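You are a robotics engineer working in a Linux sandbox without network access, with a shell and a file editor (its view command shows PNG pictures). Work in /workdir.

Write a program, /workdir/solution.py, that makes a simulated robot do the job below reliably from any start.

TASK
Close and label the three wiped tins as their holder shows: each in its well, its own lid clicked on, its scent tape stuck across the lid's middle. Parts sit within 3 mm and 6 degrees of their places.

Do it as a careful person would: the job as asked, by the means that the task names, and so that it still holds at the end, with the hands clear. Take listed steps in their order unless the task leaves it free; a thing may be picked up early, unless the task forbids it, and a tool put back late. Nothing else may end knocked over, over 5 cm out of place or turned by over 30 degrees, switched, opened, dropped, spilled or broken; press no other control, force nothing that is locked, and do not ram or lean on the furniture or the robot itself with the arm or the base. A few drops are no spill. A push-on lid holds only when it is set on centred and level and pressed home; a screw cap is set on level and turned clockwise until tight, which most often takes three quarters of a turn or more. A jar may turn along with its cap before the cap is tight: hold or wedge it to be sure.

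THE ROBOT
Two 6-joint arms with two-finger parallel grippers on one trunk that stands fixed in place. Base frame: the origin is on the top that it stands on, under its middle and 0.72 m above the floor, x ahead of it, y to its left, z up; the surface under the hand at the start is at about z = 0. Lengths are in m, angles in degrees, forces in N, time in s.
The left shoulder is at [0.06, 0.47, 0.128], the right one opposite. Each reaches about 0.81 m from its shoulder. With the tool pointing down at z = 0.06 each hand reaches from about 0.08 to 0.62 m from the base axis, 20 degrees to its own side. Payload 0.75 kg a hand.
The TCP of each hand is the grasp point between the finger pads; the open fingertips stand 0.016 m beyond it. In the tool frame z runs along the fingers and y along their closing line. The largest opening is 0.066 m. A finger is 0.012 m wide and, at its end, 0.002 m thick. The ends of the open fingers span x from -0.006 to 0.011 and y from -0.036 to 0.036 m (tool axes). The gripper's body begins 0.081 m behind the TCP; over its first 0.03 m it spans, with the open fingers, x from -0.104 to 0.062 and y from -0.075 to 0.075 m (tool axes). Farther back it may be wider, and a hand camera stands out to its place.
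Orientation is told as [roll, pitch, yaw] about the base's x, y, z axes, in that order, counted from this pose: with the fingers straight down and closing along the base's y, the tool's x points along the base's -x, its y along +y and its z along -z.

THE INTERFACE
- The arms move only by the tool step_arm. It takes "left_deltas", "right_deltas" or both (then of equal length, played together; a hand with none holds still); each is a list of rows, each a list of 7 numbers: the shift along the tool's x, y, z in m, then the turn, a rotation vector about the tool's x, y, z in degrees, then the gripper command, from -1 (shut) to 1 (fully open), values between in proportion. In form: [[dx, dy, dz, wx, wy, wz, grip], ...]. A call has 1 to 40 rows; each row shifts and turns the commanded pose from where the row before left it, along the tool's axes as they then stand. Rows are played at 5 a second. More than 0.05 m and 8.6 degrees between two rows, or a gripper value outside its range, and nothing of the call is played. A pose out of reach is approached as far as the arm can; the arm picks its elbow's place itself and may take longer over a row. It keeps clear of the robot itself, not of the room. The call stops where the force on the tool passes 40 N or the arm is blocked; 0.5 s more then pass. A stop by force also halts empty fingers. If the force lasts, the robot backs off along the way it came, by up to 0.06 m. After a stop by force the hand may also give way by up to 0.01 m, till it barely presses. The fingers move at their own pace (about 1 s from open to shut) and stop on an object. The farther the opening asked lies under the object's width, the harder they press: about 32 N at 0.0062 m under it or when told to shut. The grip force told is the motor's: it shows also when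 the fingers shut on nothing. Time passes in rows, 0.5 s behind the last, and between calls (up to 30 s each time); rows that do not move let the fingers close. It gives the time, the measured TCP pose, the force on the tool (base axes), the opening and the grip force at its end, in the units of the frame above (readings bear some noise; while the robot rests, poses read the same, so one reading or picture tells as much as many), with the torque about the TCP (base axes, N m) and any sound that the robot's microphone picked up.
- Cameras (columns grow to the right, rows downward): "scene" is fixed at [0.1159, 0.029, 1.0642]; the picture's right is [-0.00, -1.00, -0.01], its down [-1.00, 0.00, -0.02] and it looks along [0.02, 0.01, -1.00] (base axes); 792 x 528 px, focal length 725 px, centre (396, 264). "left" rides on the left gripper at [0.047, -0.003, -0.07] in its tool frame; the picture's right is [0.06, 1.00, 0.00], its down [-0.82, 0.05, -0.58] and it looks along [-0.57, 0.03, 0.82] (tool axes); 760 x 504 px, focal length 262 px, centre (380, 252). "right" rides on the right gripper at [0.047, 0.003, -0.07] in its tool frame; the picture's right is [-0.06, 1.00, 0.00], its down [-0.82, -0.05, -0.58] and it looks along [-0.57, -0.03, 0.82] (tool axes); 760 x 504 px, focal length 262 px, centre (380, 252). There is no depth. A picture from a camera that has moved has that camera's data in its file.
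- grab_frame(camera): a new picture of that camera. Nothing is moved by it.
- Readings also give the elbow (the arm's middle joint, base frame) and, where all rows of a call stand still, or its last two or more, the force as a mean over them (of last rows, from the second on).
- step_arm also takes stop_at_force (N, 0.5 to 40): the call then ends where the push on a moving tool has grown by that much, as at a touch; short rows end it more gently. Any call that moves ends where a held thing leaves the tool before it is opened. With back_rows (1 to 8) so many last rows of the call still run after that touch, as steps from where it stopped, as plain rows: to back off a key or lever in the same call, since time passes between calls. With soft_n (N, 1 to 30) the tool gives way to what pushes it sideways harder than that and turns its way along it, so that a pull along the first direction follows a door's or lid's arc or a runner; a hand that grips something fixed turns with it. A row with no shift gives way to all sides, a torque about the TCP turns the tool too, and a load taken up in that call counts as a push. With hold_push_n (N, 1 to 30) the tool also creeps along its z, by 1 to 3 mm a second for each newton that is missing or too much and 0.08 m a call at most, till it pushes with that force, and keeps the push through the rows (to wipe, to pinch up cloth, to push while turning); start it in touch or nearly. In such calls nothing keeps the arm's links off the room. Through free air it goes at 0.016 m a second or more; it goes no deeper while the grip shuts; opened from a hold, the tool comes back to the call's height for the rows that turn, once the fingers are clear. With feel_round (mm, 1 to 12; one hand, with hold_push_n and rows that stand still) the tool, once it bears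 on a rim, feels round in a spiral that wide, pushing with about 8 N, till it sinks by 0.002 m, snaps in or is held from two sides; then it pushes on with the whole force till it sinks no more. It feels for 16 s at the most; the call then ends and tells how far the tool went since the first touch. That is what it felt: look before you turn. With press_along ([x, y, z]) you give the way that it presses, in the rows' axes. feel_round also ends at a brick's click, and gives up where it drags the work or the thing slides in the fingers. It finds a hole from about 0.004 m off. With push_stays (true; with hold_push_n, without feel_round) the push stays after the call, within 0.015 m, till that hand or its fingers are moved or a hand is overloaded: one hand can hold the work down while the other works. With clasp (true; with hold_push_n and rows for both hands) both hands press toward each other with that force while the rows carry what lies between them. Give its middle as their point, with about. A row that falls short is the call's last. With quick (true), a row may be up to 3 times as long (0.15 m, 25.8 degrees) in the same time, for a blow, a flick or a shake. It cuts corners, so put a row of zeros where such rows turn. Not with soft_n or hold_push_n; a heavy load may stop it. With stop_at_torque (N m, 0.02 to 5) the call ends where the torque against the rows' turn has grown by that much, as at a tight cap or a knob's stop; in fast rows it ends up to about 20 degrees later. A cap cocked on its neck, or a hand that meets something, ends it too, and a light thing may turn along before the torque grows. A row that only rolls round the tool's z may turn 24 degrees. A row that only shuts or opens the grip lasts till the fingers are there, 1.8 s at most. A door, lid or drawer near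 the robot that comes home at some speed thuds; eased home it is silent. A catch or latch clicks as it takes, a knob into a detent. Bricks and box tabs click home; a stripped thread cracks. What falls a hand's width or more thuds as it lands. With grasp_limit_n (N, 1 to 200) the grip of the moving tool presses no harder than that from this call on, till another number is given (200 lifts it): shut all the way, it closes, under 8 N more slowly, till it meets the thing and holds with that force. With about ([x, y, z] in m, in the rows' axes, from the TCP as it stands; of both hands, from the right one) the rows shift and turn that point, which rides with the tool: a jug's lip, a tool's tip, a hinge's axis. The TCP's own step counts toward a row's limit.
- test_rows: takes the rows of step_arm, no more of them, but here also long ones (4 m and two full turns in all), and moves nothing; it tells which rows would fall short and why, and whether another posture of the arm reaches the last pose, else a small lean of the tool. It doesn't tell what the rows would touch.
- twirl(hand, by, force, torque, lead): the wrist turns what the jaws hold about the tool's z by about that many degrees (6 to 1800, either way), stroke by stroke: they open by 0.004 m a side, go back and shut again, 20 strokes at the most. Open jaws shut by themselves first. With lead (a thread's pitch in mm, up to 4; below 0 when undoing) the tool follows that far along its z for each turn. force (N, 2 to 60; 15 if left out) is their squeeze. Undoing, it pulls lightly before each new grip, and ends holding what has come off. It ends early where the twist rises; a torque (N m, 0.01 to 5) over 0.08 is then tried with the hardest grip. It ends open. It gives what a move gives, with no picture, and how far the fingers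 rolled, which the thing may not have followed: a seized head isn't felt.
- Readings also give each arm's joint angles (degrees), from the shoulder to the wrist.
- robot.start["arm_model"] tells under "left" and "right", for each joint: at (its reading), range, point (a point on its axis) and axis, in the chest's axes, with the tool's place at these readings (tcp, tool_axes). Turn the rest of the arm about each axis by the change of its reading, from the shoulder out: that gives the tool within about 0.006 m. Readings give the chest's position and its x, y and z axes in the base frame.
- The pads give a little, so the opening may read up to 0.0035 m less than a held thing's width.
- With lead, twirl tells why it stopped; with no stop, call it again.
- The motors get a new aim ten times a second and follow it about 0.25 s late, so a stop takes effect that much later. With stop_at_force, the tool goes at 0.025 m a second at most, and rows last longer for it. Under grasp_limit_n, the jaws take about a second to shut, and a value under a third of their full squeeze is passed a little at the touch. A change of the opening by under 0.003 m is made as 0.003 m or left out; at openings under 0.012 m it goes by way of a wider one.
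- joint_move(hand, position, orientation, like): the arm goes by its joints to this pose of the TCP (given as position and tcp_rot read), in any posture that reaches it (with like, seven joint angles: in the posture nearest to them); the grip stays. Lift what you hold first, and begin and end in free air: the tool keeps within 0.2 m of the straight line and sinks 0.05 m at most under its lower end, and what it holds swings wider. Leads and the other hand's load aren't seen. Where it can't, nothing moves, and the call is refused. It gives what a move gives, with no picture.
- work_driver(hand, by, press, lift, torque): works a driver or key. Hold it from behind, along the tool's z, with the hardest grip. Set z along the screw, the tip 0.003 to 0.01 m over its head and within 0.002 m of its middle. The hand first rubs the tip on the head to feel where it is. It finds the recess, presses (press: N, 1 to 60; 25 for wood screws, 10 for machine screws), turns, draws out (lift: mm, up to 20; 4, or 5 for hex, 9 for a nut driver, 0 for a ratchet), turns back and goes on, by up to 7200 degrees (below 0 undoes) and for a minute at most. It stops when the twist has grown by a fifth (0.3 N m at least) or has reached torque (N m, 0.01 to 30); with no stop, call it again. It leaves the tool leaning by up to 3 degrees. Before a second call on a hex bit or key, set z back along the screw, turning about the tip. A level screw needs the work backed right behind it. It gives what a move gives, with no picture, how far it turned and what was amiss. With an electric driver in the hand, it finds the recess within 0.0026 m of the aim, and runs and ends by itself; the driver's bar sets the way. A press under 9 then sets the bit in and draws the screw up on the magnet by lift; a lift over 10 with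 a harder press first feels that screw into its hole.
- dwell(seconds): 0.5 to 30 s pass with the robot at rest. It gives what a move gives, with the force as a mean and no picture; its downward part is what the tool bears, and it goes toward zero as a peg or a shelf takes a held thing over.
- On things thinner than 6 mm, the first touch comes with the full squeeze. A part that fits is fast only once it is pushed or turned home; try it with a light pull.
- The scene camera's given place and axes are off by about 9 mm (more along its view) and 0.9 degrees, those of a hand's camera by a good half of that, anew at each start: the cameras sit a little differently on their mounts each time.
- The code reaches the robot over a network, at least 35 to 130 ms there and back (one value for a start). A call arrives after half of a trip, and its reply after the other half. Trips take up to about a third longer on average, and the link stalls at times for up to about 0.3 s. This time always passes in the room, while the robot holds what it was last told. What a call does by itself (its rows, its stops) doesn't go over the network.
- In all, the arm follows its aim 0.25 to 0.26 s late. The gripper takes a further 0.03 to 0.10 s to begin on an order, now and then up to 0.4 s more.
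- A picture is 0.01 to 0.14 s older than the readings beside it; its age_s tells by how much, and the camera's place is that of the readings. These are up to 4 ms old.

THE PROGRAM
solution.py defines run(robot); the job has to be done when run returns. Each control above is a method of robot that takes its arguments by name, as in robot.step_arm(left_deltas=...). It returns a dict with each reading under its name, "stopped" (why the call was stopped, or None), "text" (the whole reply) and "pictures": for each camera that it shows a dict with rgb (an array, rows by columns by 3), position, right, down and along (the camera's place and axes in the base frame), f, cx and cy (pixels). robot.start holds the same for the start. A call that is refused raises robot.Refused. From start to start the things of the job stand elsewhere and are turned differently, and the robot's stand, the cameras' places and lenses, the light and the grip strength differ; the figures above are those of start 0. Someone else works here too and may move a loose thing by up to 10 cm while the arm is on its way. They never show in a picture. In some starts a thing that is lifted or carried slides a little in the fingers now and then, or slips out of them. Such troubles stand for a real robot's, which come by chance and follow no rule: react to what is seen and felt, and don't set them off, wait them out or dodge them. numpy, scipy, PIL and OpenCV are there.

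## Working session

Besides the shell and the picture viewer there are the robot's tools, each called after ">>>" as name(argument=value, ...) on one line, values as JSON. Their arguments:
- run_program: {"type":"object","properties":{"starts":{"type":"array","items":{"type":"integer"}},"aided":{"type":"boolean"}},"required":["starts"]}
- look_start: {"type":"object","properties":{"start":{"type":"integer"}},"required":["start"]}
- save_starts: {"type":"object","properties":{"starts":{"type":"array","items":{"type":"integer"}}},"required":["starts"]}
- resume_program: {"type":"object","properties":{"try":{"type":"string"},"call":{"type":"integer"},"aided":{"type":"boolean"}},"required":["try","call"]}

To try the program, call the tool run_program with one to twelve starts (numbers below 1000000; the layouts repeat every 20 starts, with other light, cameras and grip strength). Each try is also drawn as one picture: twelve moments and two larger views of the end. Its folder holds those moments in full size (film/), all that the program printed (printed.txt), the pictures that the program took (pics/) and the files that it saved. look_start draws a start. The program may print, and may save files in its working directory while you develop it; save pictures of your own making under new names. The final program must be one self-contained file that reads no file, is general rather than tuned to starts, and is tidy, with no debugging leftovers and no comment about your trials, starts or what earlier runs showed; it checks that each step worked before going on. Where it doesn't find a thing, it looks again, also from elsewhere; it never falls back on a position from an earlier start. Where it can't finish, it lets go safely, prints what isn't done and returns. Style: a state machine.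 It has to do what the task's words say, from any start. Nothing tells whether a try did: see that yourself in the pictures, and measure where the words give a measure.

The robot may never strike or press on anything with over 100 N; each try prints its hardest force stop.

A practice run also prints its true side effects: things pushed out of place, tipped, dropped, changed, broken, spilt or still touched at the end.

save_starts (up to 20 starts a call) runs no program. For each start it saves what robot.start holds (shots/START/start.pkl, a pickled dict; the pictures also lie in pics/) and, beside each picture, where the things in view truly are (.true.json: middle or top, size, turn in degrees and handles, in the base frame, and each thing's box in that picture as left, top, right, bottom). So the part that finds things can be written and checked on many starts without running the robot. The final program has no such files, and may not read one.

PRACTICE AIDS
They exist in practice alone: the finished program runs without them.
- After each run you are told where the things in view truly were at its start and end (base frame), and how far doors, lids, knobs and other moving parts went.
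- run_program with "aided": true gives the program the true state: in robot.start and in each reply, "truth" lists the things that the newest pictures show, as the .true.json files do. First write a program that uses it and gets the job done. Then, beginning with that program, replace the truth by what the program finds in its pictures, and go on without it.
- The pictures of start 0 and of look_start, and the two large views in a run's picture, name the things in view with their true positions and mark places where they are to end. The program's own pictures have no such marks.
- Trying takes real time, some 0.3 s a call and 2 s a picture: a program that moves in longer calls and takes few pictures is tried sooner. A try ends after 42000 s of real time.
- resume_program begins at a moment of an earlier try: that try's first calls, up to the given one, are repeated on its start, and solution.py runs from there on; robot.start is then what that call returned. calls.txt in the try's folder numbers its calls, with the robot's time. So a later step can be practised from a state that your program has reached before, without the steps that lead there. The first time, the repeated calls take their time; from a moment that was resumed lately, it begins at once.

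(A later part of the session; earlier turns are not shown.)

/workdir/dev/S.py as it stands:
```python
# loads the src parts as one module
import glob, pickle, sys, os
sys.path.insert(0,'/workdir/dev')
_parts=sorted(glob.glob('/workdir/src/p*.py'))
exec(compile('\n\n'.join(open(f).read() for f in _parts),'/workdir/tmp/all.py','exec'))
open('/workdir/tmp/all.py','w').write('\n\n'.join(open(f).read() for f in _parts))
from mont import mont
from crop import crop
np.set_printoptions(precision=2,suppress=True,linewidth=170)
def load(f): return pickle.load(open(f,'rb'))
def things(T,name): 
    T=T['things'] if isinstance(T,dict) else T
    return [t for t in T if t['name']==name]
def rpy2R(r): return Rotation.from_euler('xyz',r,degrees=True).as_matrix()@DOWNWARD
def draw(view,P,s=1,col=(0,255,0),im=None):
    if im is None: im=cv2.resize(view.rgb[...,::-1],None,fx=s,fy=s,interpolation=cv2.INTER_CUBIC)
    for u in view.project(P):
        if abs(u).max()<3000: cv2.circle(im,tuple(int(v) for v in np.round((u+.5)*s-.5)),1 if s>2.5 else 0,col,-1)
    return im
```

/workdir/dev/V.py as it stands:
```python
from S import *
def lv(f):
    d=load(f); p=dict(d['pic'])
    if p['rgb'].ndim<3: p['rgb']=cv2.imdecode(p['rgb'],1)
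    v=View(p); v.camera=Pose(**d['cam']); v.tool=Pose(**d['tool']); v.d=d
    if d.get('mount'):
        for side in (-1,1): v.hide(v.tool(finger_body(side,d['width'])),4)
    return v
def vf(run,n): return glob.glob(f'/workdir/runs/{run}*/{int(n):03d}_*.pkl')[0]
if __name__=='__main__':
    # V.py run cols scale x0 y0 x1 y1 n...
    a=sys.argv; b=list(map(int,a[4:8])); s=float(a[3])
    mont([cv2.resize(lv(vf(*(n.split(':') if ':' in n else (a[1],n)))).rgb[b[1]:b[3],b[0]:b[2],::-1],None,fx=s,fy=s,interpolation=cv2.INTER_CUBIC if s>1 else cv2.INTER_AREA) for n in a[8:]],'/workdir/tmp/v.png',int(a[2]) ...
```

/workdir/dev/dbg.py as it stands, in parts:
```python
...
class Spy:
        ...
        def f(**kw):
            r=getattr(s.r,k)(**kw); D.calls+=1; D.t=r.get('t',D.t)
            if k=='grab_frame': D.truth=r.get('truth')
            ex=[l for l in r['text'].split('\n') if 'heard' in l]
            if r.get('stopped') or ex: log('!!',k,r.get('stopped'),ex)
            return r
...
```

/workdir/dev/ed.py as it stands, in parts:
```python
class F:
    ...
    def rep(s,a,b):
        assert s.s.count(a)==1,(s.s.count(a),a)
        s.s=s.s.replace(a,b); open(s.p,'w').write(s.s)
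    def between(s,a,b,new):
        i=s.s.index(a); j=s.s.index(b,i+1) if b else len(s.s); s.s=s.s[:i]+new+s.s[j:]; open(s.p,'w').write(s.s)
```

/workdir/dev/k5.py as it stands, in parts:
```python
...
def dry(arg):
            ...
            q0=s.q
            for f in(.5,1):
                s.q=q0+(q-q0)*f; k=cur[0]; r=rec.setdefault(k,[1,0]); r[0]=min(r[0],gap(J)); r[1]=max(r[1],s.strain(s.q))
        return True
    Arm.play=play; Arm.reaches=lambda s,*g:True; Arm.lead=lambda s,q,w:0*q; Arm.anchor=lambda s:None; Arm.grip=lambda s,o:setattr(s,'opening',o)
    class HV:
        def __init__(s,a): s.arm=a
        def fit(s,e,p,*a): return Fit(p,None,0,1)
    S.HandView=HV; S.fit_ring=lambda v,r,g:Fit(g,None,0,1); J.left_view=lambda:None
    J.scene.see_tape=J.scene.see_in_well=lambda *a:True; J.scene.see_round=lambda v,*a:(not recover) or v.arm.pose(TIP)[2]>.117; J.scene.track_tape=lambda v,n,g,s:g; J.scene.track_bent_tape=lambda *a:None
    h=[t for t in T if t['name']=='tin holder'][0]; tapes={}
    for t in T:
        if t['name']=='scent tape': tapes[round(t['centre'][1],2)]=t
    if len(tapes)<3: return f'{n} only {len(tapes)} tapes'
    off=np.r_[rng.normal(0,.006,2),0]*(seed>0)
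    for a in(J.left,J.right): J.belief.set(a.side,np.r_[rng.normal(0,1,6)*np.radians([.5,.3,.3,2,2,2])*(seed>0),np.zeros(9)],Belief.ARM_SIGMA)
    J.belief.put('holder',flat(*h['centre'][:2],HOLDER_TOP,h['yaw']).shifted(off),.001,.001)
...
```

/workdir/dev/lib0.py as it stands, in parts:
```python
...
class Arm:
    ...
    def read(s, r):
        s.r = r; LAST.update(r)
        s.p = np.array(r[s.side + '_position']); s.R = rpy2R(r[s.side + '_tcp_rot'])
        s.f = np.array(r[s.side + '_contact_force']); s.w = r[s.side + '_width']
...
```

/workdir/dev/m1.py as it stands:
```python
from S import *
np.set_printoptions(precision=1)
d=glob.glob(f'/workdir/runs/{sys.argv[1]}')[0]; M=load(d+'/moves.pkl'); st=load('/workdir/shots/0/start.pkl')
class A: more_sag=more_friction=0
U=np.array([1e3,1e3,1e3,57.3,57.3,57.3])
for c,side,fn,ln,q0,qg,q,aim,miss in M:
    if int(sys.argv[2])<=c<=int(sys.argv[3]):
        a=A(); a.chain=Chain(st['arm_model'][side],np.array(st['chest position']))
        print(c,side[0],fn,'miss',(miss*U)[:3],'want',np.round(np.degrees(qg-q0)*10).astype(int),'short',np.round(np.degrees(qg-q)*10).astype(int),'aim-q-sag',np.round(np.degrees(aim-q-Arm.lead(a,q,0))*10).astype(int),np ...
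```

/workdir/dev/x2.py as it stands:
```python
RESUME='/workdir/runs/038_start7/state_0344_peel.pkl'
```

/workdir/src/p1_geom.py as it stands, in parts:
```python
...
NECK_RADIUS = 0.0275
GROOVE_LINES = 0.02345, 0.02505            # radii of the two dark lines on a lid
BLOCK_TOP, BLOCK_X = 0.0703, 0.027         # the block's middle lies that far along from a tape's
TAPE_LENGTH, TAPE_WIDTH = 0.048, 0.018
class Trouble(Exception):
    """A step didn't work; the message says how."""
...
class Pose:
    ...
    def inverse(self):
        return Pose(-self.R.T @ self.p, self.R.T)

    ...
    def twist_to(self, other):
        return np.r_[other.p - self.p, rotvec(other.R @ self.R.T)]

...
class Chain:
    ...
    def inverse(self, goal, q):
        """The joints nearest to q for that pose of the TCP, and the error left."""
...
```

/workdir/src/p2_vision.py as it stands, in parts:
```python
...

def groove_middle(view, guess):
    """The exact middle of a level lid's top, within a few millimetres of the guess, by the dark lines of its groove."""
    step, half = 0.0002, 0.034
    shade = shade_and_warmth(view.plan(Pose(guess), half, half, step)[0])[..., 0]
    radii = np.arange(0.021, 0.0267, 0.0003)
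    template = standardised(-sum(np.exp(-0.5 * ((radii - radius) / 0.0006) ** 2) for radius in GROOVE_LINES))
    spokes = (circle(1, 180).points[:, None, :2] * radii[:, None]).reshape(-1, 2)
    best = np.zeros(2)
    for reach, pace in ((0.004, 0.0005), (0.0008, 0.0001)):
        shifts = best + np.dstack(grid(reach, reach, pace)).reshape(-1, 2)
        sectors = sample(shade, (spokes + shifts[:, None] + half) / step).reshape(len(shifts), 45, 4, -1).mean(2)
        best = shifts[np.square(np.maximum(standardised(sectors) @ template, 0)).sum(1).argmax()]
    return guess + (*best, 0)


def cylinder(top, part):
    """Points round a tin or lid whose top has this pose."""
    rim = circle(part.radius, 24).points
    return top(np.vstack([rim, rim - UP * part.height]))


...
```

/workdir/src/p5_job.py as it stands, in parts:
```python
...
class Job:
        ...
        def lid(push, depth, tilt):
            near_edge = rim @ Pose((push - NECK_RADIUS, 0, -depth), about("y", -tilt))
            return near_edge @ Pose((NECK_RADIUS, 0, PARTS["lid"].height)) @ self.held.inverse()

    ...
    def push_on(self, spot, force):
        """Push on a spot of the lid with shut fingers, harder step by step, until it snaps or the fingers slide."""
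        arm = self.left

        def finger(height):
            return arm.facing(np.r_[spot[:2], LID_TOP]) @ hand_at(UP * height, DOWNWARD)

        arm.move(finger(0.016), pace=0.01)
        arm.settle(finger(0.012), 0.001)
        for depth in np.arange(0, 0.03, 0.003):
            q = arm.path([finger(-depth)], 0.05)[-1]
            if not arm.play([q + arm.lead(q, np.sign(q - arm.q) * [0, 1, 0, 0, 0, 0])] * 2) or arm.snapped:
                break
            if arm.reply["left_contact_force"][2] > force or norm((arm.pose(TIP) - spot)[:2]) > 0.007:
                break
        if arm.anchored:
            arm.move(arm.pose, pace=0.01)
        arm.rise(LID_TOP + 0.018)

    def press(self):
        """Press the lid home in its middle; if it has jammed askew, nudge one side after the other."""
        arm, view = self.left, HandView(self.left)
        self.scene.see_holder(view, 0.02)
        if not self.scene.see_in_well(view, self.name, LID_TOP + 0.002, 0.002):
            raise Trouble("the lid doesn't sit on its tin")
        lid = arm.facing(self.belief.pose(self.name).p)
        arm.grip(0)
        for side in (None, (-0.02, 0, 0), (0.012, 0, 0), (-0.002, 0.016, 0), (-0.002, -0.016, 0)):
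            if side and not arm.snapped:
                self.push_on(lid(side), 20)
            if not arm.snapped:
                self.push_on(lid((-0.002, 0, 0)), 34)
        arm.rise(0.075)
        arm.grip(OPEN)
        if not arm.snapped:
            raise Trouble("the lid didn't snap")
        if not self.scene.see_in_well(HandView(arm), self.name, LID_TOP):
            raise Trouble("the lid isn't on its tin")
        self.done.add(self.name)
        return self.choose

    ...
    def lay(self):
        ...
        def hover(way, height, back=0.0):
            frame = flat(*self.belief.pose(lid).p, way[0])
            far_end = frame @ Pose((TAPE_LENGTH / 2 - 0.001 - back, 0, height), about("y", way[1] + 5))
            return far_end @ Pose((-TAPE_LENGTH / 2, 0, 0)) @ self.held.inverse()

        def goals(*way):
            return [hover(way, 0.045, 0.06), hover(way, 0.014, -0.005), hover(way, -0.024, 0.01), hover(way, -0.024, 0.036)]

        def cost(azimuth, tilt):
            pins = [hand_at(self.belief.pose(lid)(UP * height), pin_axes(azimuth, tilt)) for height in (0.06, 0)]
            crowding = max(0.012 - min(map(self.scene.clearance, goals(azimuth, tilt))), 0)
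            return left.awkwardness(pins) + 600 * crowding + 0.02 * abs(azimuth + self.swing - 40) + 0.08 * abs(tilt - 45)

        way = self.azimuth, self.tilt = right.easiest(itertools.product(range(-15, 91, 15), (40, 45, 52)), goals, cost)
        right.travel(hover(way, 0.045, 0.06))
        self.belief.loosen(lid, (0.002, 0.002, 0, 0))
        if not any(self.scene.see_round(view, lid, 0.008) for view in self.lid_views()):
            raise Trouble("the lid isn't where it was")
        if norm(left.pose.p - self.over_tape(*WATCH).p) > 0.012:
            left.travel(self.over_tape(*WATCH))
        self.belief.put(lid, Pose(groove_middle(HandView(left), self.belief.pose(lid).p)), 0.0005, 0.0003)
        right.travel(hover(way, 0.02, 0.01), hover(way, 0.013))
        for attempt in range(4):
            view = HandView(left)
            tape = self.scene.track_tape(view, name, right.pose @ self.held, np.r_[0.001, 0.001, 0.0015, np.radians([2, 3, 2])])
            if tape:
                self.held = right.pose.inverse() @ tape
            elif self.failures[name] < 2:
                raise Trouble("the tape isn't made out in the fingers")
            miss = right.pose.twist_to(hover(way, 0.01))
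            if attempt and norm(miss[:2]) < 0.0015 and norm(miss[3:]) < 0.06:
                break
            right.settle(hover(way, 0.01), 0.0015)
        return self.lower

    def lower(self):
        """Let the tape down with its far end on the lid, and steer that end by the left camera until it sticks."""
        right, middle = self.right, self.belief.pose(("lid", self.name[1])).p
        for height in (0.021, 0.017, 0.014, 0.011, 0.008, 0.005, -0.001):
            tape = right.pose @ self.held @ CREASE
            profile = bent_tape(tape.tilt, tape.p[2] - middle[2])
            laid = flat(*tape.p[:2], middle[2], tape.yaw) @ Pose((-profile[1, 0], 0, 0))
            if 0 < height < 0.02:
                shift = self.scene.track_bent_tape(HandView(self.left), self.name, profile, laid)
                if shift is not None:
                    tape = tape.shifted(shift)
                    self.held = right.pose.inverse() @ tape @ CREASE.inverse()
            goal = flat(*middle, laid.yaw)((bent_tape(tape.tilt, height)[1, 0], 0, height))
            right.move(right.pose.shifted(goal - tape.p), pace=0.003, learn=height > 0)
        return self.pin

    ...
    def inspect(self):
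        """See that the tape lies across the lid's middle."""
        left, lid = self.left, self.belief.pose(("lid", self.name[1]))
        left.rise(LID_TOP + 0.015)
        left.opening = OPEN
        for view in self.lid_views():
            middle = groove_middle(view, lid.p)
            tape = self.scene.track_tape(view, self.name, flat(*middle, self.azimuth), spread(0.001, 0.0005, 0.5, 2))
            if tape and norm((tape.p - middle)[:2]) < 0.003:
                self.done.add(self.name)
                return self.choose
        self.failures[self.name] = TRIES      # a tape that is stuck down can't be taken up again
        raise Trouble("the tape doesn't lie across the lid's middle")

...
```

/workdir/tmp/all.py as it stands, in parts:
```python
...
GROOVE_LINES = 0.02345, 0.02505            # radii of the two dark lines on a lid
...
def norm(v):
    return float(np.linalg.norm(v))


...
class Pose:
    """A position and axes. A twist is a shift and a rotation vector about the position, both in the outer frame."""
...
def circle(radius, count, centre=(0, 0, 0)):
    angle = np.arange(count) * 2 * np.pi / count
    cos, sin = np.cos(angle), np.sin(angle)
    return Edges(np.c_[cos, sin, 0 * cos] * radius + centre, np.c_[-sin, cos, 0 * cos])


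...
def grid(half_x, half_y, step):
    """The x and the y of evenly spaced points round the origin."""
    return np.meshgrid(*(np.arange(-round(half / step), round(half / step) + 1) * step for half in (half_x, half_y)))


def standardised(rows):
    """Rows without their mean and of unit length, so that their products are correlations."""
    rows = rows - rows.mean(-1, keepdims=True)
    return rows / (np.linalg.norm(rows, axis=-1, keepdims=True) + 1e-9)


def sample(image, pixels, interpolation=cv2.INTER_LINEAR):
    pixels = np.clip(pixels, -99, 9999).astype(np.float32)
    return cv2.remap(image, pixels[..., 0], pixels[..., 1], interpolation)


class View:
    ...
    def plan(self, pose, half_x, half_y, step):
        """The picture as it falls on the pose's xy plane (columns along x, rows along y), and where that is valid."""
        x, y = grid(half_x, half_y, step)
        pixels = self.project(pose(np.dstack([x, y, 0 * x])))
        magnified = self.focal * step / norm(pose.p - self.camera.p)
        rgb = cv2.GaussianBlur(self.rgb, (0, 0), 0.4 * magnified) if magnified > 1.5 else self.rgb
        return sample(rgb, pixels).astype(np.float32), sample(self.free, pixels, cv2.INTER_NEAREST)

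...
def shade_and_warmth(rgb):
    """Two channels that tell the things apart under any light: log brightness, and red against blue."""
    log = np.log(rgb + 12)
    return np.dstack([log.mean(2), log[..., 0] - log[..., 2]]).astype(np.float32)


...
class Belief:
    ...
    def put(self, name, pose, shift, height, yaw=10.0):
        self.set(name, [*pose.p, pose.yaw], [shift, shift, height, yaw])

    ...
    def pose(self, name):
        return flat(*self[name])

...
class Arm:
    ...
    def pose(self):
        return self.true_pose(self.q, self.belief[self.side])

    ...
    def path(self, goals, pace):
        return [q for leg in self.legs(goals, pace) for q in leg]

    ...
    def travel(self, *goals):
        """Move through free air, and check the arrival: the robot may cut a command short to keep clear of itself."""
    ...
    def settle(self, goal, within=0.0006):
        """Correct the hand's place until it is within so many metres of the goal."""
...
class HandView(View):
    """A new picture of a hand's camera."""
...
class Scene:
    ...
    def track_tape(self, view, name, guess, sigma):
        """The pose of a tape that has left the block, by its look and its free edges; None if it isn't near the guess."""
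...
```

```bash
cd /workdir/dev; cat > n9.py <<'E'
from V import *
from multiprocessing import Pool
def maps(view,guess):
    step, half = 0.0002, 0.034
    shade = shade_and_warmth(view.plan(Pose(guess), half, half, step)[0])[..., 0]
    R = np.arange(0.0195, 0.0276, 0.0003)
    spokes = (circle(1, 180).points[:, None, :2] * R[:, None]).reshape(-1, 2)
    shifts = np.dstack(grid(.003, .003, .0002)).reshape(-1, 2)
    S0 = sample(shade, (spokes + shifts[:, None] + half) / step).reshape(len(shifts), 45, 4, -1).mean(2); out={}
    for nm,lo,hi in (('n',.021,.0266),('w',.021,.0273),('ww',.0195,.0273)):
        k=(R>lo-1e-6)&(R<hi+1e-6); r=R[k]; S=standardised(S0[...,k])
        for sig in (.0004,.0006):
            G=np.exp(-0.5 * (np.subtract.outer(GROOVE_LINES, r) / sig) ** 2)
            old=np.square(np.maximum(S@standardised(-G.sum(0)),0)); new=np.square(S@np.linalg.qr(standardised(G).T)[0]).sum(2)
            out[nm,sig,'old']=old.sum(1); out[nm,sig,'new1']=new.sum(1); out[nm,sig,'new2']=(new**2).sum(1); out[nm,sig,'new4']=(new**4).sum(1)
    return shifts,out
def job(a):
    d,k=a; vs=[lv(glob.glob(f'{d}/{k+i:03d}_*')[0]) for i in range(4)]
    n=vs[0].d['name'][1]; g=vs[2].d['belief']['lid',n][:3]; res=[]
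    if any(v.d['side']!='left' or norm(v.camera.p-vs[0].camera.p)>.005 for v in vs): return []
    for i,v in enumerate(vs):
        h=g+np.r_[np.random.normal(0,.0003,2),0]; sh,o=maps(v,h); true=np.median([sh[m.argmax()] for m in o.values()],0); near=np.linalg.norm(sh-true,axis=1)<.0009
        res.append((i,{key:((m[~near].max()-np.median(m))/(m[near].max()-np.median(m)),norm(sh[m.argmax()]-true)) for key,m in o.items()}))
    return res
A=[(d,int(f.split('/')[-1][:3])) for d in sorted(glob.glob('/workdir/runs/03[78]_*')+glob.glob('/workdir/runs/040*')) for f in sorted(glob.glob(d+'/[01]*_lay_<*.pkl'))]
with Pool(2) as p: R=sum(p.map(job,A),[])
for key in R[0][1]:
    print(key,*[np.percentile([r[key][0] for i,r in R if i in I],[50,90,98,100]) for I in ((0,1),(2,3))],sum(r[key][1]>.0009 for i,r in R))
E
time python3 n9.py
```

```text
('n', 0.0004, 'old') [0.57 0.8  1.14 1.25] [0.7  0.89 1.05 1.29] 14
('n', 0.0004, 'new1') [0.48 0.7  1.   1.06] [0.57 0.83 0.99 1.11] 6
('n', 0.0004, 'new2') [0.42 0.66 0.91 1.08] [0.52 0.75 0.88 0.94] 1
('n', 0.0004, 'new4') [0.35 0.62 0.83 1.12] [0.47 0.71 0.89 1.07] 2
('n', 0.0006, 'old') [0.72 1.02 1.22 1.45] [0.86 1.1  1.22 1.35] 40
('n', 0.0006, 'new1') [0.61 0.97 1.35 1.75] [0.82 1.28 1.58 1.82] 39
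('n', 0.0006, 'new2') [0.56 0.92 1.29 1.52] [0.74 1.22 1.42 1.53] 35
('n', 0.0006, 'new4') [0.52 0.92 1.34 1.43] [0.76 1.23 1.48 1.75] 32
('w', 0.0004, 'old') [0.61 0.86 1.15 1.39] [0.75 0.92 1.14 1.28] 17
('w', 0.0004, 'new1') [0.4  0.62 0.9  1.27] [0.51 0.7  0.9  1.02] 3
('w', 0.0004, 'new2') [0.35 0.57 0.81 1.36] [0.45 0.67 0.8  0.85] 2
('w', 0.0004, 'new4') [0.3  0.53 0.74 1.22] [0.43 0.69 0.86 0.92] 2
('w', 0.0006, 'old') [0.74 1.01 1.15 1.36] [0.9  1.09 1.2  1.4 ] 33
('w', 0.0006, 'new1') [0.51 0.87 1.06 1.14] [0.65 0.98 1.3  1.63] 15
('w', 0.0006, 'new2') [0.47 0.74 0.96 1.1 ] [0.6  0.87 1.15 1.3 ] 8
('w', 0.0006, 'new4') [0.42 0.76 0.95 1.08] [0.64 0.98 1.26 1.36] 12
('ww', 0.0004, 'old') [0.62 0.79 1.01 1.16] [0.71 0.85 0.99 1.11] 5
('ww', 0.0004, 'new1') [0.48 0.73 0.9  1.04] [0.55 0.77 0.9  0.99] 1
('ww', 0.0004, 'new2') [0.4  0.66 0.83 0.98] [0.49 0.78 0.97 1.11] 2
('ww', 0.0004, 'new4') [0.33 0.59 0.85 0.87] [0.46 0.78 1.18 1.58] 8
('ww', 0.0006, 'old') [0.74 0.88 1.03 1.14] [0.82 0.96 1.06 1.1 ] 11
('ww', 0.0006, 'new1') [0.61 0.89 1.07 1.38] [0.69 1.05 1.41 1.65] 21
('ww', 0.0006, 'new2') [0.55 0.83 1.1  1.26] [0.65 1.08 1.49 1.65] 18
('ww', 0.0006, 'new4') [0.47 0.82 1.26 1.77] [0.69 1.29 1.9  2.26] 28
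real	0m40.443s
user	0m57.964s
sys	0m12.523s
```

```bash
cd /workdir/dev; python3 - <<'E'
s=open('n9.py').read()
i=s.index("    R = np.arange"); j=s.index("    return shifts,out")
s=s[:i]+'''    R = np.arange(0.021, 0.0304, 0.0003)
    spokes = (circle(1, 180).points[:, None, :2] * R[:, None]).reshape(-1, 2)
    shifts = np.dstack(grid(.003, .003, .0002)).reshape(-1, 2)
    S0 = sample(shade, (spokes + shifts[:, None] + half) / step).reshape(len(shifts), 45, 4, -1).mean(2); out={}
    k=R>.0268; edge=np.square(standardised(S0[...,k])@standardised(np.tanh((R[k]-.0286)/.0005)))
    for nm,lo,hi in (('n',.021,.0267),('w',.021,.0273)):
        k=(R>lo-1e-6)&(R<hi+1e-6); r=R[k]; S=standardised(S0[...,k])
        for sig in (.0003,.0004):
            G=np.exp(-0.5 * (np.subtract.outer(GROOVE_LINES, r) / sig) ** 2)
            new=np.square(S@np.linalg.qr(standardised(G).T)[0]).sum(2)
            out[nm,sig,'new2']=(new**2).sum(1); out[nm,sig,'new2+e2']=(new**2+edge**2).sum(1); out[nm,sig,'new2+e4']=(new**2+edge**4).sum(1); out[nm,sig,'new1+e1']=(new+edge).sum(1)
'''+s[j:]
s=s.replace("sum(r[key][1]>.0009 for i,r in R))","sum(r[key][1]>.0009 for i,r in R),'%.2f'%np.mean([r[key][1]*1e3 for i,r in R]))")
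open('n10.py','w').write(s)
E
python3 n10.py
```

```text
('n', 0.0003, 'new2') [0.36 0.58 0.77 0.87] [0.47 0.72 0.87 1.2 ] 2 0.14
('n', 0.0003, 'new2+e2') [0.39 0.58 0.7  0.85] [0.44 0.65 0.8  0.92] 0 0.03
('n', 0.0003, 'new2+e4') [0.37 0.58 0.66 0.91] [0.42 0.62 0.84 0.89] 0 0.06
('n', 0.0003, 'new1+e1') [0.4  0.58 0.67 0.8 ] [0.43 0.59 0.77 0.88] 0 0.04
('n', 0.0004, 'new2') [0.38 0.66 0.87 1.02] [0.48 0.71 0.92 1.39] 3 0.15
('n', 0.0004, 'new2+e2') [0.37 0.55 0.63 0.79] [0.42 0.57 0.71 0.83] 0 0.02
('n', 0.0004, 'new2+e4') [0.35 0.55 0.67 0.84] [0.39 0.59 0.73 0.83] 0 0.04
('n', 0.0004, 'new1+e1') [0.41 0.59 0.66 0.79] [0.44 0.59 0.74 0.87] 0 0.03
('w', 0.0003, 'new2') [0.32 0.55 0.68 0.75] [0.44 0.64 0.8  1.04] 1 0.13
('w', 0.0003, 'new2+e2') [0.41 0.6  0.7  0.88] [0.45 0.67 0.81 0.94] 0 0.04
('w', 0.0003, 'new2+e4') [0.39 0.59 0.66 0.93] [0.43 0.64 0.85 0.9 ] 0 0.08
('w', 0.0003, 'new1+e1') [0.4  0.57 0.66 0.78] [0.46 0.59 0.75 0.89] 0 0.03
('w', 0.0004, 'new2') [0.35 0.57 0.71 0.88] [0.46 0.68 0.81 1.15] 1 0.13
('w', 0.0004, 'new2+e2') [0.39 0.55 0.64 0.82] [0.44 0.59 0.75 0.86] 0 0.03
('w', 0.0004, 'new2+e4') [0.37 0.56 0.65 0.88] [0.42 0.6  0.76 0.84] 0 0.06
('w', 0.0004, 'new1+e1') [0.4  0.59 0.66 0.8 ] [0.46 0.6  0.72 0.87] 0 0.02
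```

```bash
cd /workdir; for r in 038_start10 038_start7 040_start105 038_start16; do echo "## $r"; grep "bent h\|peek lower\|== lower\|track \[" runs/$r/log.txt | cut -c1-130 | head -30 | tail -22; done; cd dev; python3 m1.py 038_start10 300 480 | grep lower
```

```text
## 038_start10
[334 431s]   peek lower T[338.  57.  56.] z[0.05, 0.062] tilt1 yaw30.0 T[336.  57.  44.] z[0.038, 0.05] tilt0 yaw-108.0 T[336.  57
[356 465s]   track [ 0.  -1.3  0.1 -0.1  0.  -0.2] q 0.75 (array([327. ,  50.1,  50.7]), 0, 30) T[336.  54.  50.] z[0.05, 0.05] ti
[381 500s]   track [-1.4  0.6  1.3 -1.9 -0.4 -0. ] q 0.59 (array([251.2,  68.1,  85. ]), 57, 74) T[260.  70.  86.] z[0.066, 0.106]
[385 503s]   track [-0.8 -0.1  1.  -1.8  0.8  0.5] q 0.80 (array([250.4,  69.5,  82.8]), 58, 76) T[259.  70.  82.] z[0.062, 0.103]
[385 503s] == lower ('tape', 1)
[387 506s]   bent h 21.5 guess [-0.7 -1.9  0. ] shift [-0.6 -0.   0. ]
[389 508s]   bent h 17.6 guess [-0.6  0.1  0. ] shift [-0.   0.3  0. ]
[391 509s]   bent h 13.7 guess [-0.7  1.1  0. ] shift [-0.3 -0.3  0. ]
[393 510s]   bent h 10.6 guess [-0.1 -1.1  0. ] shift [-0.   0.3  0. ]
[395 512s]   bent h 8.2 guess [-0.5 -1.   0. ] shift [ 0.  -0.6  0. ]
[398 515s]   peek lower T[257.  64.  57.] z[0.05, 0.063] tilt6 yaw74.0 T[254.  62.  44.] z[0.038, 0.05] tilt0 yaw-117.0 T[254.  62
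[420 548s]   track [-0.5 -2.1  0.1 -0.1 -0.  -0.3] q 0.61 (array([248.9,  58.5,  50.1]), 0, 75) T[258.  60.  50.] z[0.05, 0.05] ti
[448 587s]   track [-0.2 -0.2  1.  -1.4 -0.7 -1.4] q 0.72 (array([166.9,  74.9,  83. ]), 49, 88) T[175.  76.  84.] z[0.066, 0.102]
[451 590s]   track [-0.7  0.1  0.7 -1.   0.4 -0.3] q 0.88 (array([167.5,  74. ,  79.8]), 50, 90) T[176.  75.  80.] z[0.061, 0.098]
[451 590s] == lower ('tape', 2)
[453 592s]   bent h 21.7 guess [-0.8  0.3  0. ] shift [ 0.3 -0.   0. ]
[455 594s]   bent h 16.6 guess [0.1 0.4 0. ] shift [-0.3 -0.   0. ]
[457 596s]   bent h 14.0 guess [-0.3  0.8  0. ] shift [-0.   0.3  0. ]
[459 597s]   bent h 11.7 guess [-0.2 -0.5  0. ] shift [-0.  -0.3  0. ]
[461 599s]   bent h 8.2 guess [ 0.2 -0.8  0. ] shift [0. 0. 0.]
[464 602s]   peek lower T[176.  70.  56.] z[0.05, 0.062] tilt7 yaw89.0 T[175.  67.  44.] z[0.038, 0.051] tilt1 yaw-157.0 T[175.  6
[486 634s]   track [ 0.8 -0.7  0.1 -0.1 -0.   0. ] q 0.92 (array([167.9,  66.3,  50.4]), 0, 90) T[176.  67.  50.] z[0.05, 0.05] ti
## 038_start7
[315 406s]   bent h 14.2 guess [-0.8  1.9  0. ] shift [-0.  -0.3  0. ]
[317 408s]   bent h 10.3 guess [-2.2  0.2  0. ] shift [0.3 0.3 0. ]
[319 409s]   bent h 6.2 guess [-0.9  1.   0. ] shift [-0.3 -0.3  0. ]
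[322 412s]   peek lower T[224. 138.  56.] z[0.05, 0.063] tilt2 yaw89.0 T[224. 136.  44.] z[0.038, 0.05] tilt0 yaw-109.0 T[224. 136
[344 444s]   track [-0.4  0.1  0.1 -0.1  0.  -0.4] q 0.78 (array([223.3, 133.9,  50.4]), 0, 90) T[224. 134.  50.] z[0.05, 0.05] ti
[374 484s]   track [-0.5 -0.2  1.3 -2.2 -0.3 -2.6] q 0.78 (array([223.8,  63. ,  82.7]), 57, 85) T[226.  64.  84.] z[0.064, 0.104]
[376 486s]   track [-0.4  0.2  0.8 -1.1 -0.1  0.5] q 0.88 (array([223.3,  63.3,  80.3]), 57, 91) T[226.  63.  81.] z[0.061, 0.101]
[376 486s] == lower ('tape', 1)
[378 489s]   bent h 19.0 guess [-0.7  0.4  0. ] shift [-0.3 -0.   0. ]
[380 490s]   bent h 15.9 guess [-1.3 -0.7  0. ] shift [ 0.  -0.3  0. ]
[382 491s]   bent h 14.1 guess [-0.8  0.1  0. ] shift [-0.3  0.3  0. ]
[384 493s]   bent h 11.3 guess [-1.1  0.5  0. ] shift [0.3 0.  0. ]
[386 495s]   bent h 7.8 guess [-0.2 -0.2  0. ] shift [-0.  -0.3  0. ]
[389 497s]   peek lower T[227.  57.  57.] z[0.05, 0.064] tilt5 yaw89.0 T[224.  54.  44.] z[0.038, 0.05] tilt0 yaw-114.0 T[224.  54
[411 530s]   track [ 0.3 -2.2  0.1 -0.1 -0.   0.4] q 0.68 (array([223.7,  54.1,  50.4]), 0, 90) T[227.  55.  50.] z[0.05, 0.05] ti
[470 645s] == lower ('tape', 2)
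[472 648s]   bent h 19.6 guess [-0.3 -1.3  0. ] shift None
[474 650s]   bent h 16.4 guess [-0.5 -1.2  0. ] shift None
[476 651s]   bent h 14.0 guess [-0.9 -1.2  0. ] shift None
[478 652s]   bent h 10.7 guess [-0.  -0.1  0. ] shift None
[480 654s]   bent h 8.3 guess [-0.7 -0.9  0. ] shift None
[483 657s]   peek lower T[227.  55.  50.] z[0.05, 0.05] tilt0 yaw92.0 T[224. -26.  44.] z[0.038, 0.05] tilt0 yaw-147.0 T[224. -26.
## 040_start105
[296 376s]   peek lower T[267. 237.  55.] z[0.05, 0.061] tilt6 yaw57.0 T[264. 236.  44.] z[0.038, 0.05] tilt0 yaw-107.0 T[264. 236
[318 408s]   track [ 0.7 -1.6  0.1 -0.2 -0.  -3.7] q 0.85 (array([265.8, 238.7,  50.1]), 0, 56) T[267. 235.  50.] z[0.05, 0.05] ti
[344 441s]   track [-0.8  0.6  0.9 -1.9 -0.1 -0.5] q 0.82 (array([276.2, 167.5,  80.5]), 50, 59) T[276. 163.  80.] z[0.061, 0.098]
[346 443s]   track [-0.3  0.6  0.7 -1.   0.6 -0.1] q 0.92 (array([276.4, 168. ,  80.1]), 51, 60) T[276. 163.  79.] z[0.06, 0.097] 
[346 443s] == lower ('tape', 1)
[348 445s]   bent h 17.2 guess [2.  0.4 0. ] shift [ 0.3 -0.9  0. ]
[350 446s]   bent h 18.0 guess [1.2 1.  0. ] shift [-0.3 -0.   0. ]
[352 448s]   bent h 13.5 guess [0.1 0.9 0. ] shift [0. 0. 0.]
[354 449s]   bent h 10.3 guess [ 0.6 -1.1  0. ] shift [ 0.  -0.3  0. ]
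[356 451s]   bent h 8.2 guess [-0.5 -0.5  0. ] shift [ 0.3 -0.   0. ]
[359 454s]   peek lower T[274. 158.  56.] z[0.05, 0.062] tilt7 yaw57.0 T[271. 157.  44.] z[0.038, 0.05] tilt0 yaw-100.0 T[271. 157
[381 486s]   track [ 0.6 -1.3  0.2 -0.2 -0.  -3.1] q 0.74 (array([273. , 159.8,  50.3]), 0, 57) T[273. 156.  50.] z[0.05, 0.05] ti
[411 523s]   track [-1.1  0.8  0.7 -2.1  0.   2.2] q 0.84 (array([285.5,  84.5,  80.9]), 50, 48) T[284.  80.  80.] z[0.062, 0.099]
[413 525s]   track [-0.2 -0.1  0.4 -1.   0.5 -0.2] q 0.93 (array([286.6,  84.8,  77.8]), 51, 45) T[285.  80.  77.] z[0.059, 0.095]
[413 525s] == lower ('tape', 2)
[415 527s]   bent h 21.4 guess [-0.2 -1.3  0. ] shift [ 0.3 -0.3  0. ]
[417 529s]   bent h 17.3 guess [ 0.  -0.4  0. ] shift [0. 0. 0.]
[419 530s]   bent h 13.6 guess [ 0.1 -0.   0. ] shift [0. 0. 0.]
[421 532s]   bent h 11.9 guess [0.3 0.5 0. ] shift [ 0.  -0.3  0. ]
[423 533s]   bent h 8.2 guess [ 0.5 -1.1  0. ] shift [-0.   0.3  0. ]
[426 536s]   peek lower T[280.  77.  56.] z[0.05, 0.062] tilt1 yaw43.0 T[278.  76.  44.] z[0.038, 0.051] tilt1 yaw-134.0 T[278.  7
[448 569s]   track [ 0.5 -0.7  0.1 -0.1  0.  -1.9] q 0.89 (array([281.5,  79.4,  50.1]), 0, 43) T[280.  76.  50.] z[0.05, 0.05] ti
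## 038_start16
[330 429s]   peek lower T[269. 158.  56.] z[0.05, 0.062] tilt7 yaw58.0 T[266. 157.  44.] z[0.038, 0.05] tilt0 yaw-110.0 T[266. 157
[352 463s]   track [-0.  -1.4  0.1 -0.1  0.  -1.9] q 0.87 (array([273.2, 162.4,  50.3]), 0, 58) T[268. 155.  50.] z[0.05, 0.05] ti
[380 500s]   track [-2.1  1.9  1.2 -1.8 -0.5 -0.2] q 0.76 (array([285. ,  89.3,  84.2]), 57, 44) T[279.  81.  84.] z[0.064, 0.104]
[383 503s]   track [-0.8 -0.1  0.7 -1.2 -0.4  2. ] q 0.86 (array([286.9,  89.9,  80.1]), 57, 49) T[280.  81.  78.] z[0.058, 0.099]
[386 506s]   track [-0.2 -0.7  0.5 -0.7  0.5  3.4] q 0.89 (array([287.1,  89.6,  80.3]), 58, 51) T[280.  80.  78.] z[0.057, 0.099]
[388 507s]   track [-0.2 -0.2  0.4 -0.4  0.6  0.4] q 0.92 (array([287.8,  90.8,  80.4]), 57, 45) T[281.  81.  78.] z[0.058, 0.098]
[388 507s] == lower ('tape', 1)
[390 510s]   bent h 21.6 guess [ 0.2 -0.5  0. ] shift [ 0.3 -0.6  0. ]
[392 512s]   bent h 17.9 guess [-1.3  0.2  0. ] shift [-0.3 -0.   0. ]
[394 514s]   bent h 13.4 guess [-0.3 -1.3  0. ] shift [ 0.  -0.3  0. ]
[396 515s]   bent h 9.1 guess [-0.8  0.7  0. ] shift [-0.3 -0.3  0. ]
[398 517s]   bent h 6.9 guess [-0.4 -0.2  0. ] shift [-0.6 -0.3  0. ]
[401 519s]   peek lower T[276.  79.  57.] z[0.05, 0.063] tilt4 yaw42.0 T[275.  78.  44.] z[0.038, 0.05] tilt0 yaw-115.0 T[275.  78
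[423 553s]   track [-1.3  0.3  0.1 -0.1 -0.   2. ] q 0.81 (array([278.4,  83. ,  50.9]), 0, 47) T[272.  75.  50.] z[0.05, 0.05] ti
[448 588s]   track [-0.3  2.5  0.8 -1.6  0.1 -0.3] q 0.84 (array([291.5,   9.4,  82.7]), 50, 45) T[285.   1.  82.] z[0.063, 0.1] t
[452 591s]   track [ 0.2  1.8  0.3 -0.5  0.5 -4.2] q 0.94 (array([292.5,  10.8,  79.6]), 50, 39) T[286.   2.  78.] z[0.06, 0.097] 
[454 593s]   track [ 0.4 -0.5  0.5 -0.6  1.1  0.6] q 0.94 (array([294. ,   9.9,  79.5]), 51, 46) T[287.   1.  78.] z[0.06, 0.097] 
[457 596s]   track [ 0.4  1.2 -0.1  0.1  0.7 -3. ] q 0.98 (array([292.3,  10.3,  78.1]), 51, 40) T[285.   2.  76.] z[0.059, 0.094]
[459 599s] == lower ('tape', 2)
[461 600s]   bent h 21.2 guess [-1.   0.9  0. ] shift [ 0.6 -0.   0. ]
[463 602s]   bent h 16.2 guess [-0.8  0.8  0. ] shift [ 0.  -0.6  0. ]
[465 604s]   bent h 13.9 guess [-0.4  0.2  0. ] shift [0.3 0.3 0. ]
322 r lower miss [-0.7  0.8  0.4] want [  2   8  18 -25 -16  33] short [ 1  1 -3  2  3  0] aim-q-sag [ 2 12  3 -2  0  0] [ 74  28  89 -51  36 -10]
324 r lower miss [-0.7 -0.4  0.1] want [ 5  1  6 -8 -1 13] short [1 0 0 3 2 0] aim-q-sag [ 2 11  4  0  0  0] [ 74  28  89 -52  36  -8]
326 r lower miss [ 0.8 -0.2 -0.2] want [ 2  0  6 -7 -3 10] short [-1  0  1 -2 -2  5] aim-q-sag [ 0 -1  5 -3 -3  5] [ 75  28  90 -53  36  -8]
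328 r lower miss [-0.4  0.6  0.2] want [ 0  1  4 -6 -4  7] short [ 0  0 -2  4  0 -5] aim-q-sag [-1 11  3  2 -1 -3] [ 75  28  91 -54  35  -7]
330 r lower miss [0.1 0.6 0.6] want [ 2  2  2 -5 -2  7] short [ 0  0  0  0 -2 -3] aim-q-sag [ 1 11  4  0 -4 -3] [ 75  29  91 -54  35  -6]
332 r lower miss [-0.2  0.6 -0.2] want [ 1  3 -1 -3 -1  4] short [ 1  1 -1 -2  1  4] aim-q-sag [ 2 12 -5 -2 -2  3] [ 75  29  91 -54  35  -6]
333 r lower miss [-1.2 -1.5 -2.6] want [  1   6   3 -10  -5  13] short [1 1 2 4 2 0] aim-q-sag [ 2 12  5  3  0  0] [ 75  29  91 -56  34  -4]
386 r lower miss [-1.7  0.3 -0.4] want [  1   3  35 -35 -31  41] short [ 1  0  0  7 -1 -2] aim-q-sag [ 0 11  2  7  0 -5] [ 77  21  97 -36  27 -54]
388 r lower miss [ 0.1 -0.3 -0.6] want [  3   0  10 -12  -6  16] short [-1  0  1  4 -3 -4] aim-q-sag [ 0 -1  3  7 -2 -8] [ 78  21  98 -38  27 -52]
390 r lower miss [ 1.1 -0.   0.3] want [ 0  0  7 -8 -6  9] short [-1  0  0 -2 -1  4] aim-q-sag [-2 -1  3  2 -2 -1] [ 78  21  98 -38  26 -52]
392 r lower miss [-1.   0.1  0.4] want [-1  1  3 -5 -4  5] short [ 1 -1 -1  6  2 -9] aim-q-sag [ -3  10   2  10   1 -12] [ 78  22  99 -39  25 -50]
394 r lower miss [-0.9  0.2 -0.2] want [ 1  1  5 -7 -4  9] short [ 0  0  1  3 -2 -5] aim-q-sag [  1  10   3   9  -2 -11] [ 78  22  99 -40  25 -49]
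396 r lower miss [-0.4  0.3  0.1] want [ 2  2  4 -9 -3 11] short [ 0  0 -1  3  0 -2] aim-q-sag [ 1 10  2 10 -1 -8] [ 78  22 100 -42  25 -48]
397 r lower miss [-0.1 -0.2 -1.5] want [  1   5   5 -14  -7  16] short [ 0  1  1 -2 -2  2] aim-q-sag [ 1 11  4  5 -3 -4] [ 78  22 100 -43  24 -46]
452 r lower miss [ 0.2 -0.1 -0.5] want [ -2  11  17  51 -20 -55] short [  1   1  -2 -16   2  16] aim-q-sag [ -2  11   0 -13   2  15] [  74   17  106   45   17 -143]
454 r lower miss [ 0.6 -0.5  0.4] want [ -2   0  11  25  -6 -28] short [ -3   0   1  15   3 -15] aim-q-sag [ -5  -1   2  10   4 -10] [  74   17  107   46   16 -144]
456 r lower miss [ 0.8 -0.2 -0.1] want [ -1   0   5  15  -3 -16] short [-1  0 -1 -7  2  6] aim-q-sag [-4  0  0 -4  4  4] [  74   17  108   48   15 -147]
458 r lower miss [-0.4 -0.4 -0.5] want [ -2   2   5  18  -3 -20] short [ 0  0 -1 -9  3  8] aim-q-sag [-4 11  0 -9  5  9] [  74   17  108   51   15 -150]
460 r lower miss [-0.7 -0.7 -0.2] want [  1   2   6  19  -5 -20] short [ 0 -1  1  4  2 -6] aim-q-sag [-2 10  2 -1  6 -1] [  74   18  109   52   14 -151]
462 r lower miss [ 1.2 -0.5 -0.2] want [  1   2   5  18  -4 -19] short [-2  0  0  0  1 -1] aim-q-sag [-1 10  1 -3  6  1] [  74   18  109   54   14 -153]
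463 r lower miss [ 0.4 -0.4 -1. ] want [ -2   6   5  36  -5 -39] short [  1   0   0 -15  -3  18] aim-q-sag [ -3  10   1 -18   2  19] [  74   18  110   59   14 -158]
```

View /workdir/runs/040_start109/film.png

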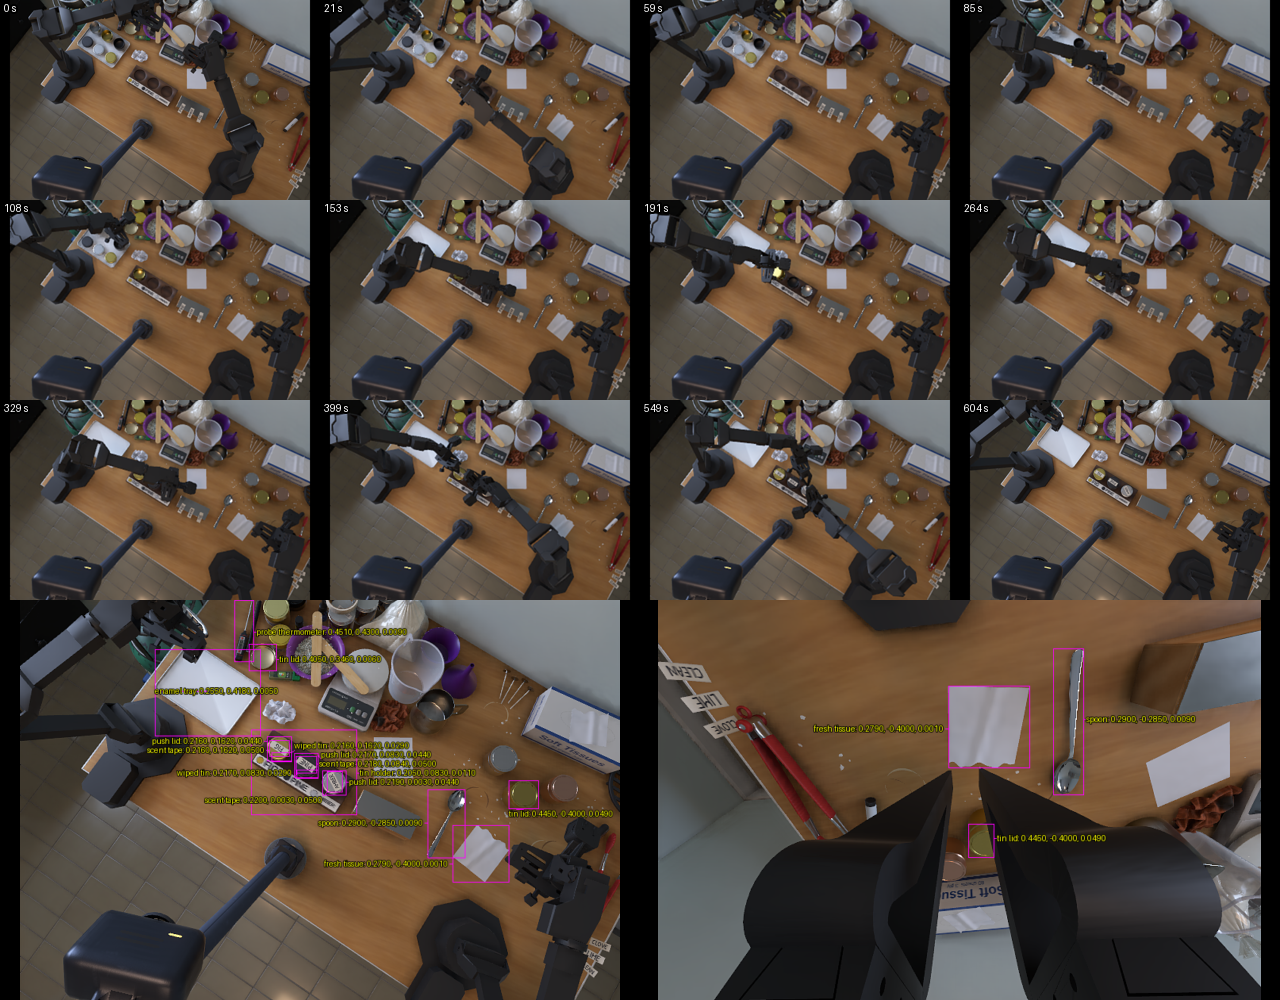

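```bash
cd /workdir; cp -r src dev/old/src_c6; cat > /tmp/e1.py <<'E'
import sys; sys.path.insert(0,'/workdir/dev')
from ed import F
f=F('src/p1_geom.py')
f.rep('''GROOVE_LINES = 0.02345, 0.02505            # radii of the two dark lines on a lid
''','''GROOVE_WALLS = 0.02345, 0.02505            # radii of the two lines that a lid's groove shows as
LID_OUTLINE = 0.0286                       # radius at which a lid's rounded top seems to end
''')
f=F('src/p2_vision.py')
f.between('def groove_middle','def cylinder','''def lid_middle(view, guess):
    """The exact middle of a level lid's top, within a few millimetres of the guess.

    Round the right middle each sector shows the groove's two walls, dark or glinting, and a step at the outline.
    """
    step, half = 0.0002, 0.036
    shade = shade_and_warmth(view.plan(Pose(guess), half, half, step)[0])[..., 0]
    radii = np.arange(0.021, 0.0304, 0.0003)
    inner = radii < 0.0268
    walls = np.linalg.qr(standardised(np.exp(-0.5 * (np.subtract.outer(GROOVE_WALLS, radii[inner]) / 0.0004) ** 2)).T)[0]
    outline = standardised(np.tanh((radii[~inner] - LID_OUTLINE) / 0.0005))[:, None]
    spokes = (circle(1, 180).points[:, None, :2] * radii[:, None]).reshape(-1, 2)
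    best = np.zeros(2)
    for reach, pace in ((0.0045, 0.00025), (0.0003, 0.0001)):
        shifts = best + np.dstack(grid(reach, reach, pace)).reshape(-1, 2)
        sectors = sample(shade, (spokes + shifts[:, None] + half) / step).reshape(len(shifts), 45, 4, -1).mean(2)
        score = sum(np.linalg.norm(standardised(sectors[..., part]) @ shapes, axis=2) ** 4
                    for part, shapes in ((inner, walls), (~inner, outline)))
        best = shifts[score.sum(1).argmax()]
    return guess + (*best, 0)


''')
f=F('src/p5_job.py')
f.rep('(40, 45, 52))','(30, 35, 40, 45, 52))')
f.between('        self.belief.put(lid, Pose(groove_middle','    def lower','''        right.travel(hover(way, 0.02, 0.01), hover(way, 0.013))
        sightings = 0
        for _ in range(4):
            view = HandView(left)
            self.belief.put(lid, Pose(lid_middle(view, self.belief.pose(lid).p)), 0.0005, 0.0003)
            tape = self.scene.track_tape(view, name, right.pose @ self.held, np.r_[0.001, 0.001, 0.0015, np.radians([2, 3, 2])])
            if tape:
                self.held, sightings = right.pose.inverse() @ tape, sightings + 1
            miss = right.pose.twist_to(hover(way, 0.01))
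            if sightings > 1 and norm(miss[:2]) < 0.0015 and norm(miss[3:]) < 0.06:
                break
            right.settle(hover(way, 0.01), 0.0015)
        if not sightings and self.failures[name] < 2:
            raise Trouble("the tape isn't made out in the fingers")
        return self.lower

''')
f.rep('groove_middle(view, lid.p)','lid_middle(view, lid.p)')
f.rep('''        """Push on a spot of the lid with shut fingers, harder step by step, until it snaps or the fingers slide."""
        arm = self.left
''','''        """Push on a spot of the lid with shut fingers, harder step by step, until it snaps or the fingers slide."""
        arm, before = self.left, self.left.snapped
''')
f.rep('''[0, 1, 0, 0, 0, 0])] * 2) or arm.snapped:''','''[0, 1, 0, 0, 0, 0])] * 2) or arm.snapped != before:''')
f.rep('''        for side in (None, (-0.02, 0, 0), (0.012, 0, 0), (-0.002, 0.016, 0), (-0.002, -0.016, 0)):
            if side and not arm.snapped:
                self.push_on(lid(side), 20)
            if not arm.snapped:
                self.push_on(lid((-0.002, 0, 0)), 34)
''','''        middle = lid((-0.002, 0, 0))
        self.push_on(middle, 20 if arm.snapped else 34)
        for side in lid([(-0.02, 0, 0), (0.012, 0, 0), (-0.002, 0.016, 0), (-0.002, -0.016, 0)]):
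            for spot, force in ((side, 20), (middle, 34)):
                if not arm.snapped:
                    self.push_on(spot, force)
''')
E
python3 /tmp/e1.py; cd dev; sed -i 's/S.HandView=HV;/S.HandView=HV; S.lid_middle=lambda v,g:g;/' k5.py; python3 k5.py 1 0; cd ..; echo "RESUME='/workdir/runs/040_start102/state_0265_press.pkl'" > dev/x2.py; dev/build.sh dev/dbg.py dev/x2.py; ls runs/040_start102/state_0265*
```

```text
 0 35/0>60/45 g12rel s0.3lay | 55/0>45/45 g13rel s0.0pee | 35/0>45/45 g13rel s0.0pee
 1 35/0>60/45 g19lay s0.2lay | 45/0>45/45 g14rel s0.6lay | 35/0>45/45 g13rel s0.0pee
 2 35/0>90/52 g12low s0.1lay | 55/0>90/52 g10low s3.7pee | 35/0>90/52 g9low s0.6lay
 3 35/0>90/52 g7lay s0.0pee | 35/0>90/52 g6lay s0.1lay | 35/0>45/45 g13lay s0.0pee
 4 35/0>90/52 g8lay s0.1rub | 55/0>90/52 g5lay s1.4pee | 35/0>45/45 g13lay s2.0lay
 5 35/0>60/40 g13rel s0.6lay | 55/0>60/45 g13rel s4.5pee | 55/0>45/45 g19rel s0.0pee
 6 55/0>60/45 g14lay s0.5lay | 55/0>45/52 g13lay s0.5lay | 55/0>45/52 g11lay s0.1pee
 7 35/0>90/52 g9lay s0.0pee | 55/0>90/52 g9lay s0.0pee | 35/0>45/45 g7rel s1.0rel
 8 35/0>75/52 g17lay s0.0pee | 35/0>90/52 g18lay s0.0pee | 35/0>45/45 g18rel s0.6lay
 9 35/0>90/45 g7rel s2.3lay | 55/0>90/52 g2lay s5.7pee | 55/0>90/52 g2lay s0.0pee
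10 35/0>30/45 g9lay s0.0pee | 55/0>45/52 g3lay s0.0pee | 45/0>90/45 g10lay s1.9low
11 35/0>90/45 g15lay s9.4low | 55/0>90/52 g12lay s2.8pee | 35/0>45/45 g24rel s0.5lay
12 35/0>90/45 g13rel s1.3lay | 55/0>90/52 g12rel s1.3pee | 35/0>90/52 g13rel s0.3lay
13 35/0>90/52 g17lay s0.1lay | 55/0>90/52 g12lay s0.9rub | 45/0>60/52 g24low s1.2rel
14 35/0>90/45 g4lay s3.2lay | 55/0>90/52 g-2lay s4.2pee | 55/0>90/52 g-1lay s0.0rel
15 35/0>60/45 g19lay s0.0pee | 55/0>45/45 g14lay s0.0pee | 35/0>45/45 g12lay s0.0pee
16 35/0>60/52 g14low s0.0pee | 45/0>45/52 g18low s0.0pee | 35/0>45/45 g21rel s0.3low
17 55/0>90/45 g6lay s7.0lay | 55/15>90/52 g4lay s15.0pee | 55/0>90/52 g1lay s9.9pee
18 55/0>60/35 g11rel s2.3lay | 55/15>75/45 g7lay s4.1pee | 55/30>90/52 g7lay s4.6lay
19 35/0>60/45 g10lay s0.0pee | 35/0>45/45 g7lay s0.0pee | 35/0>45/45 g6lay s0.0pee
runs/040_start102/state_0265_press.pkl
```

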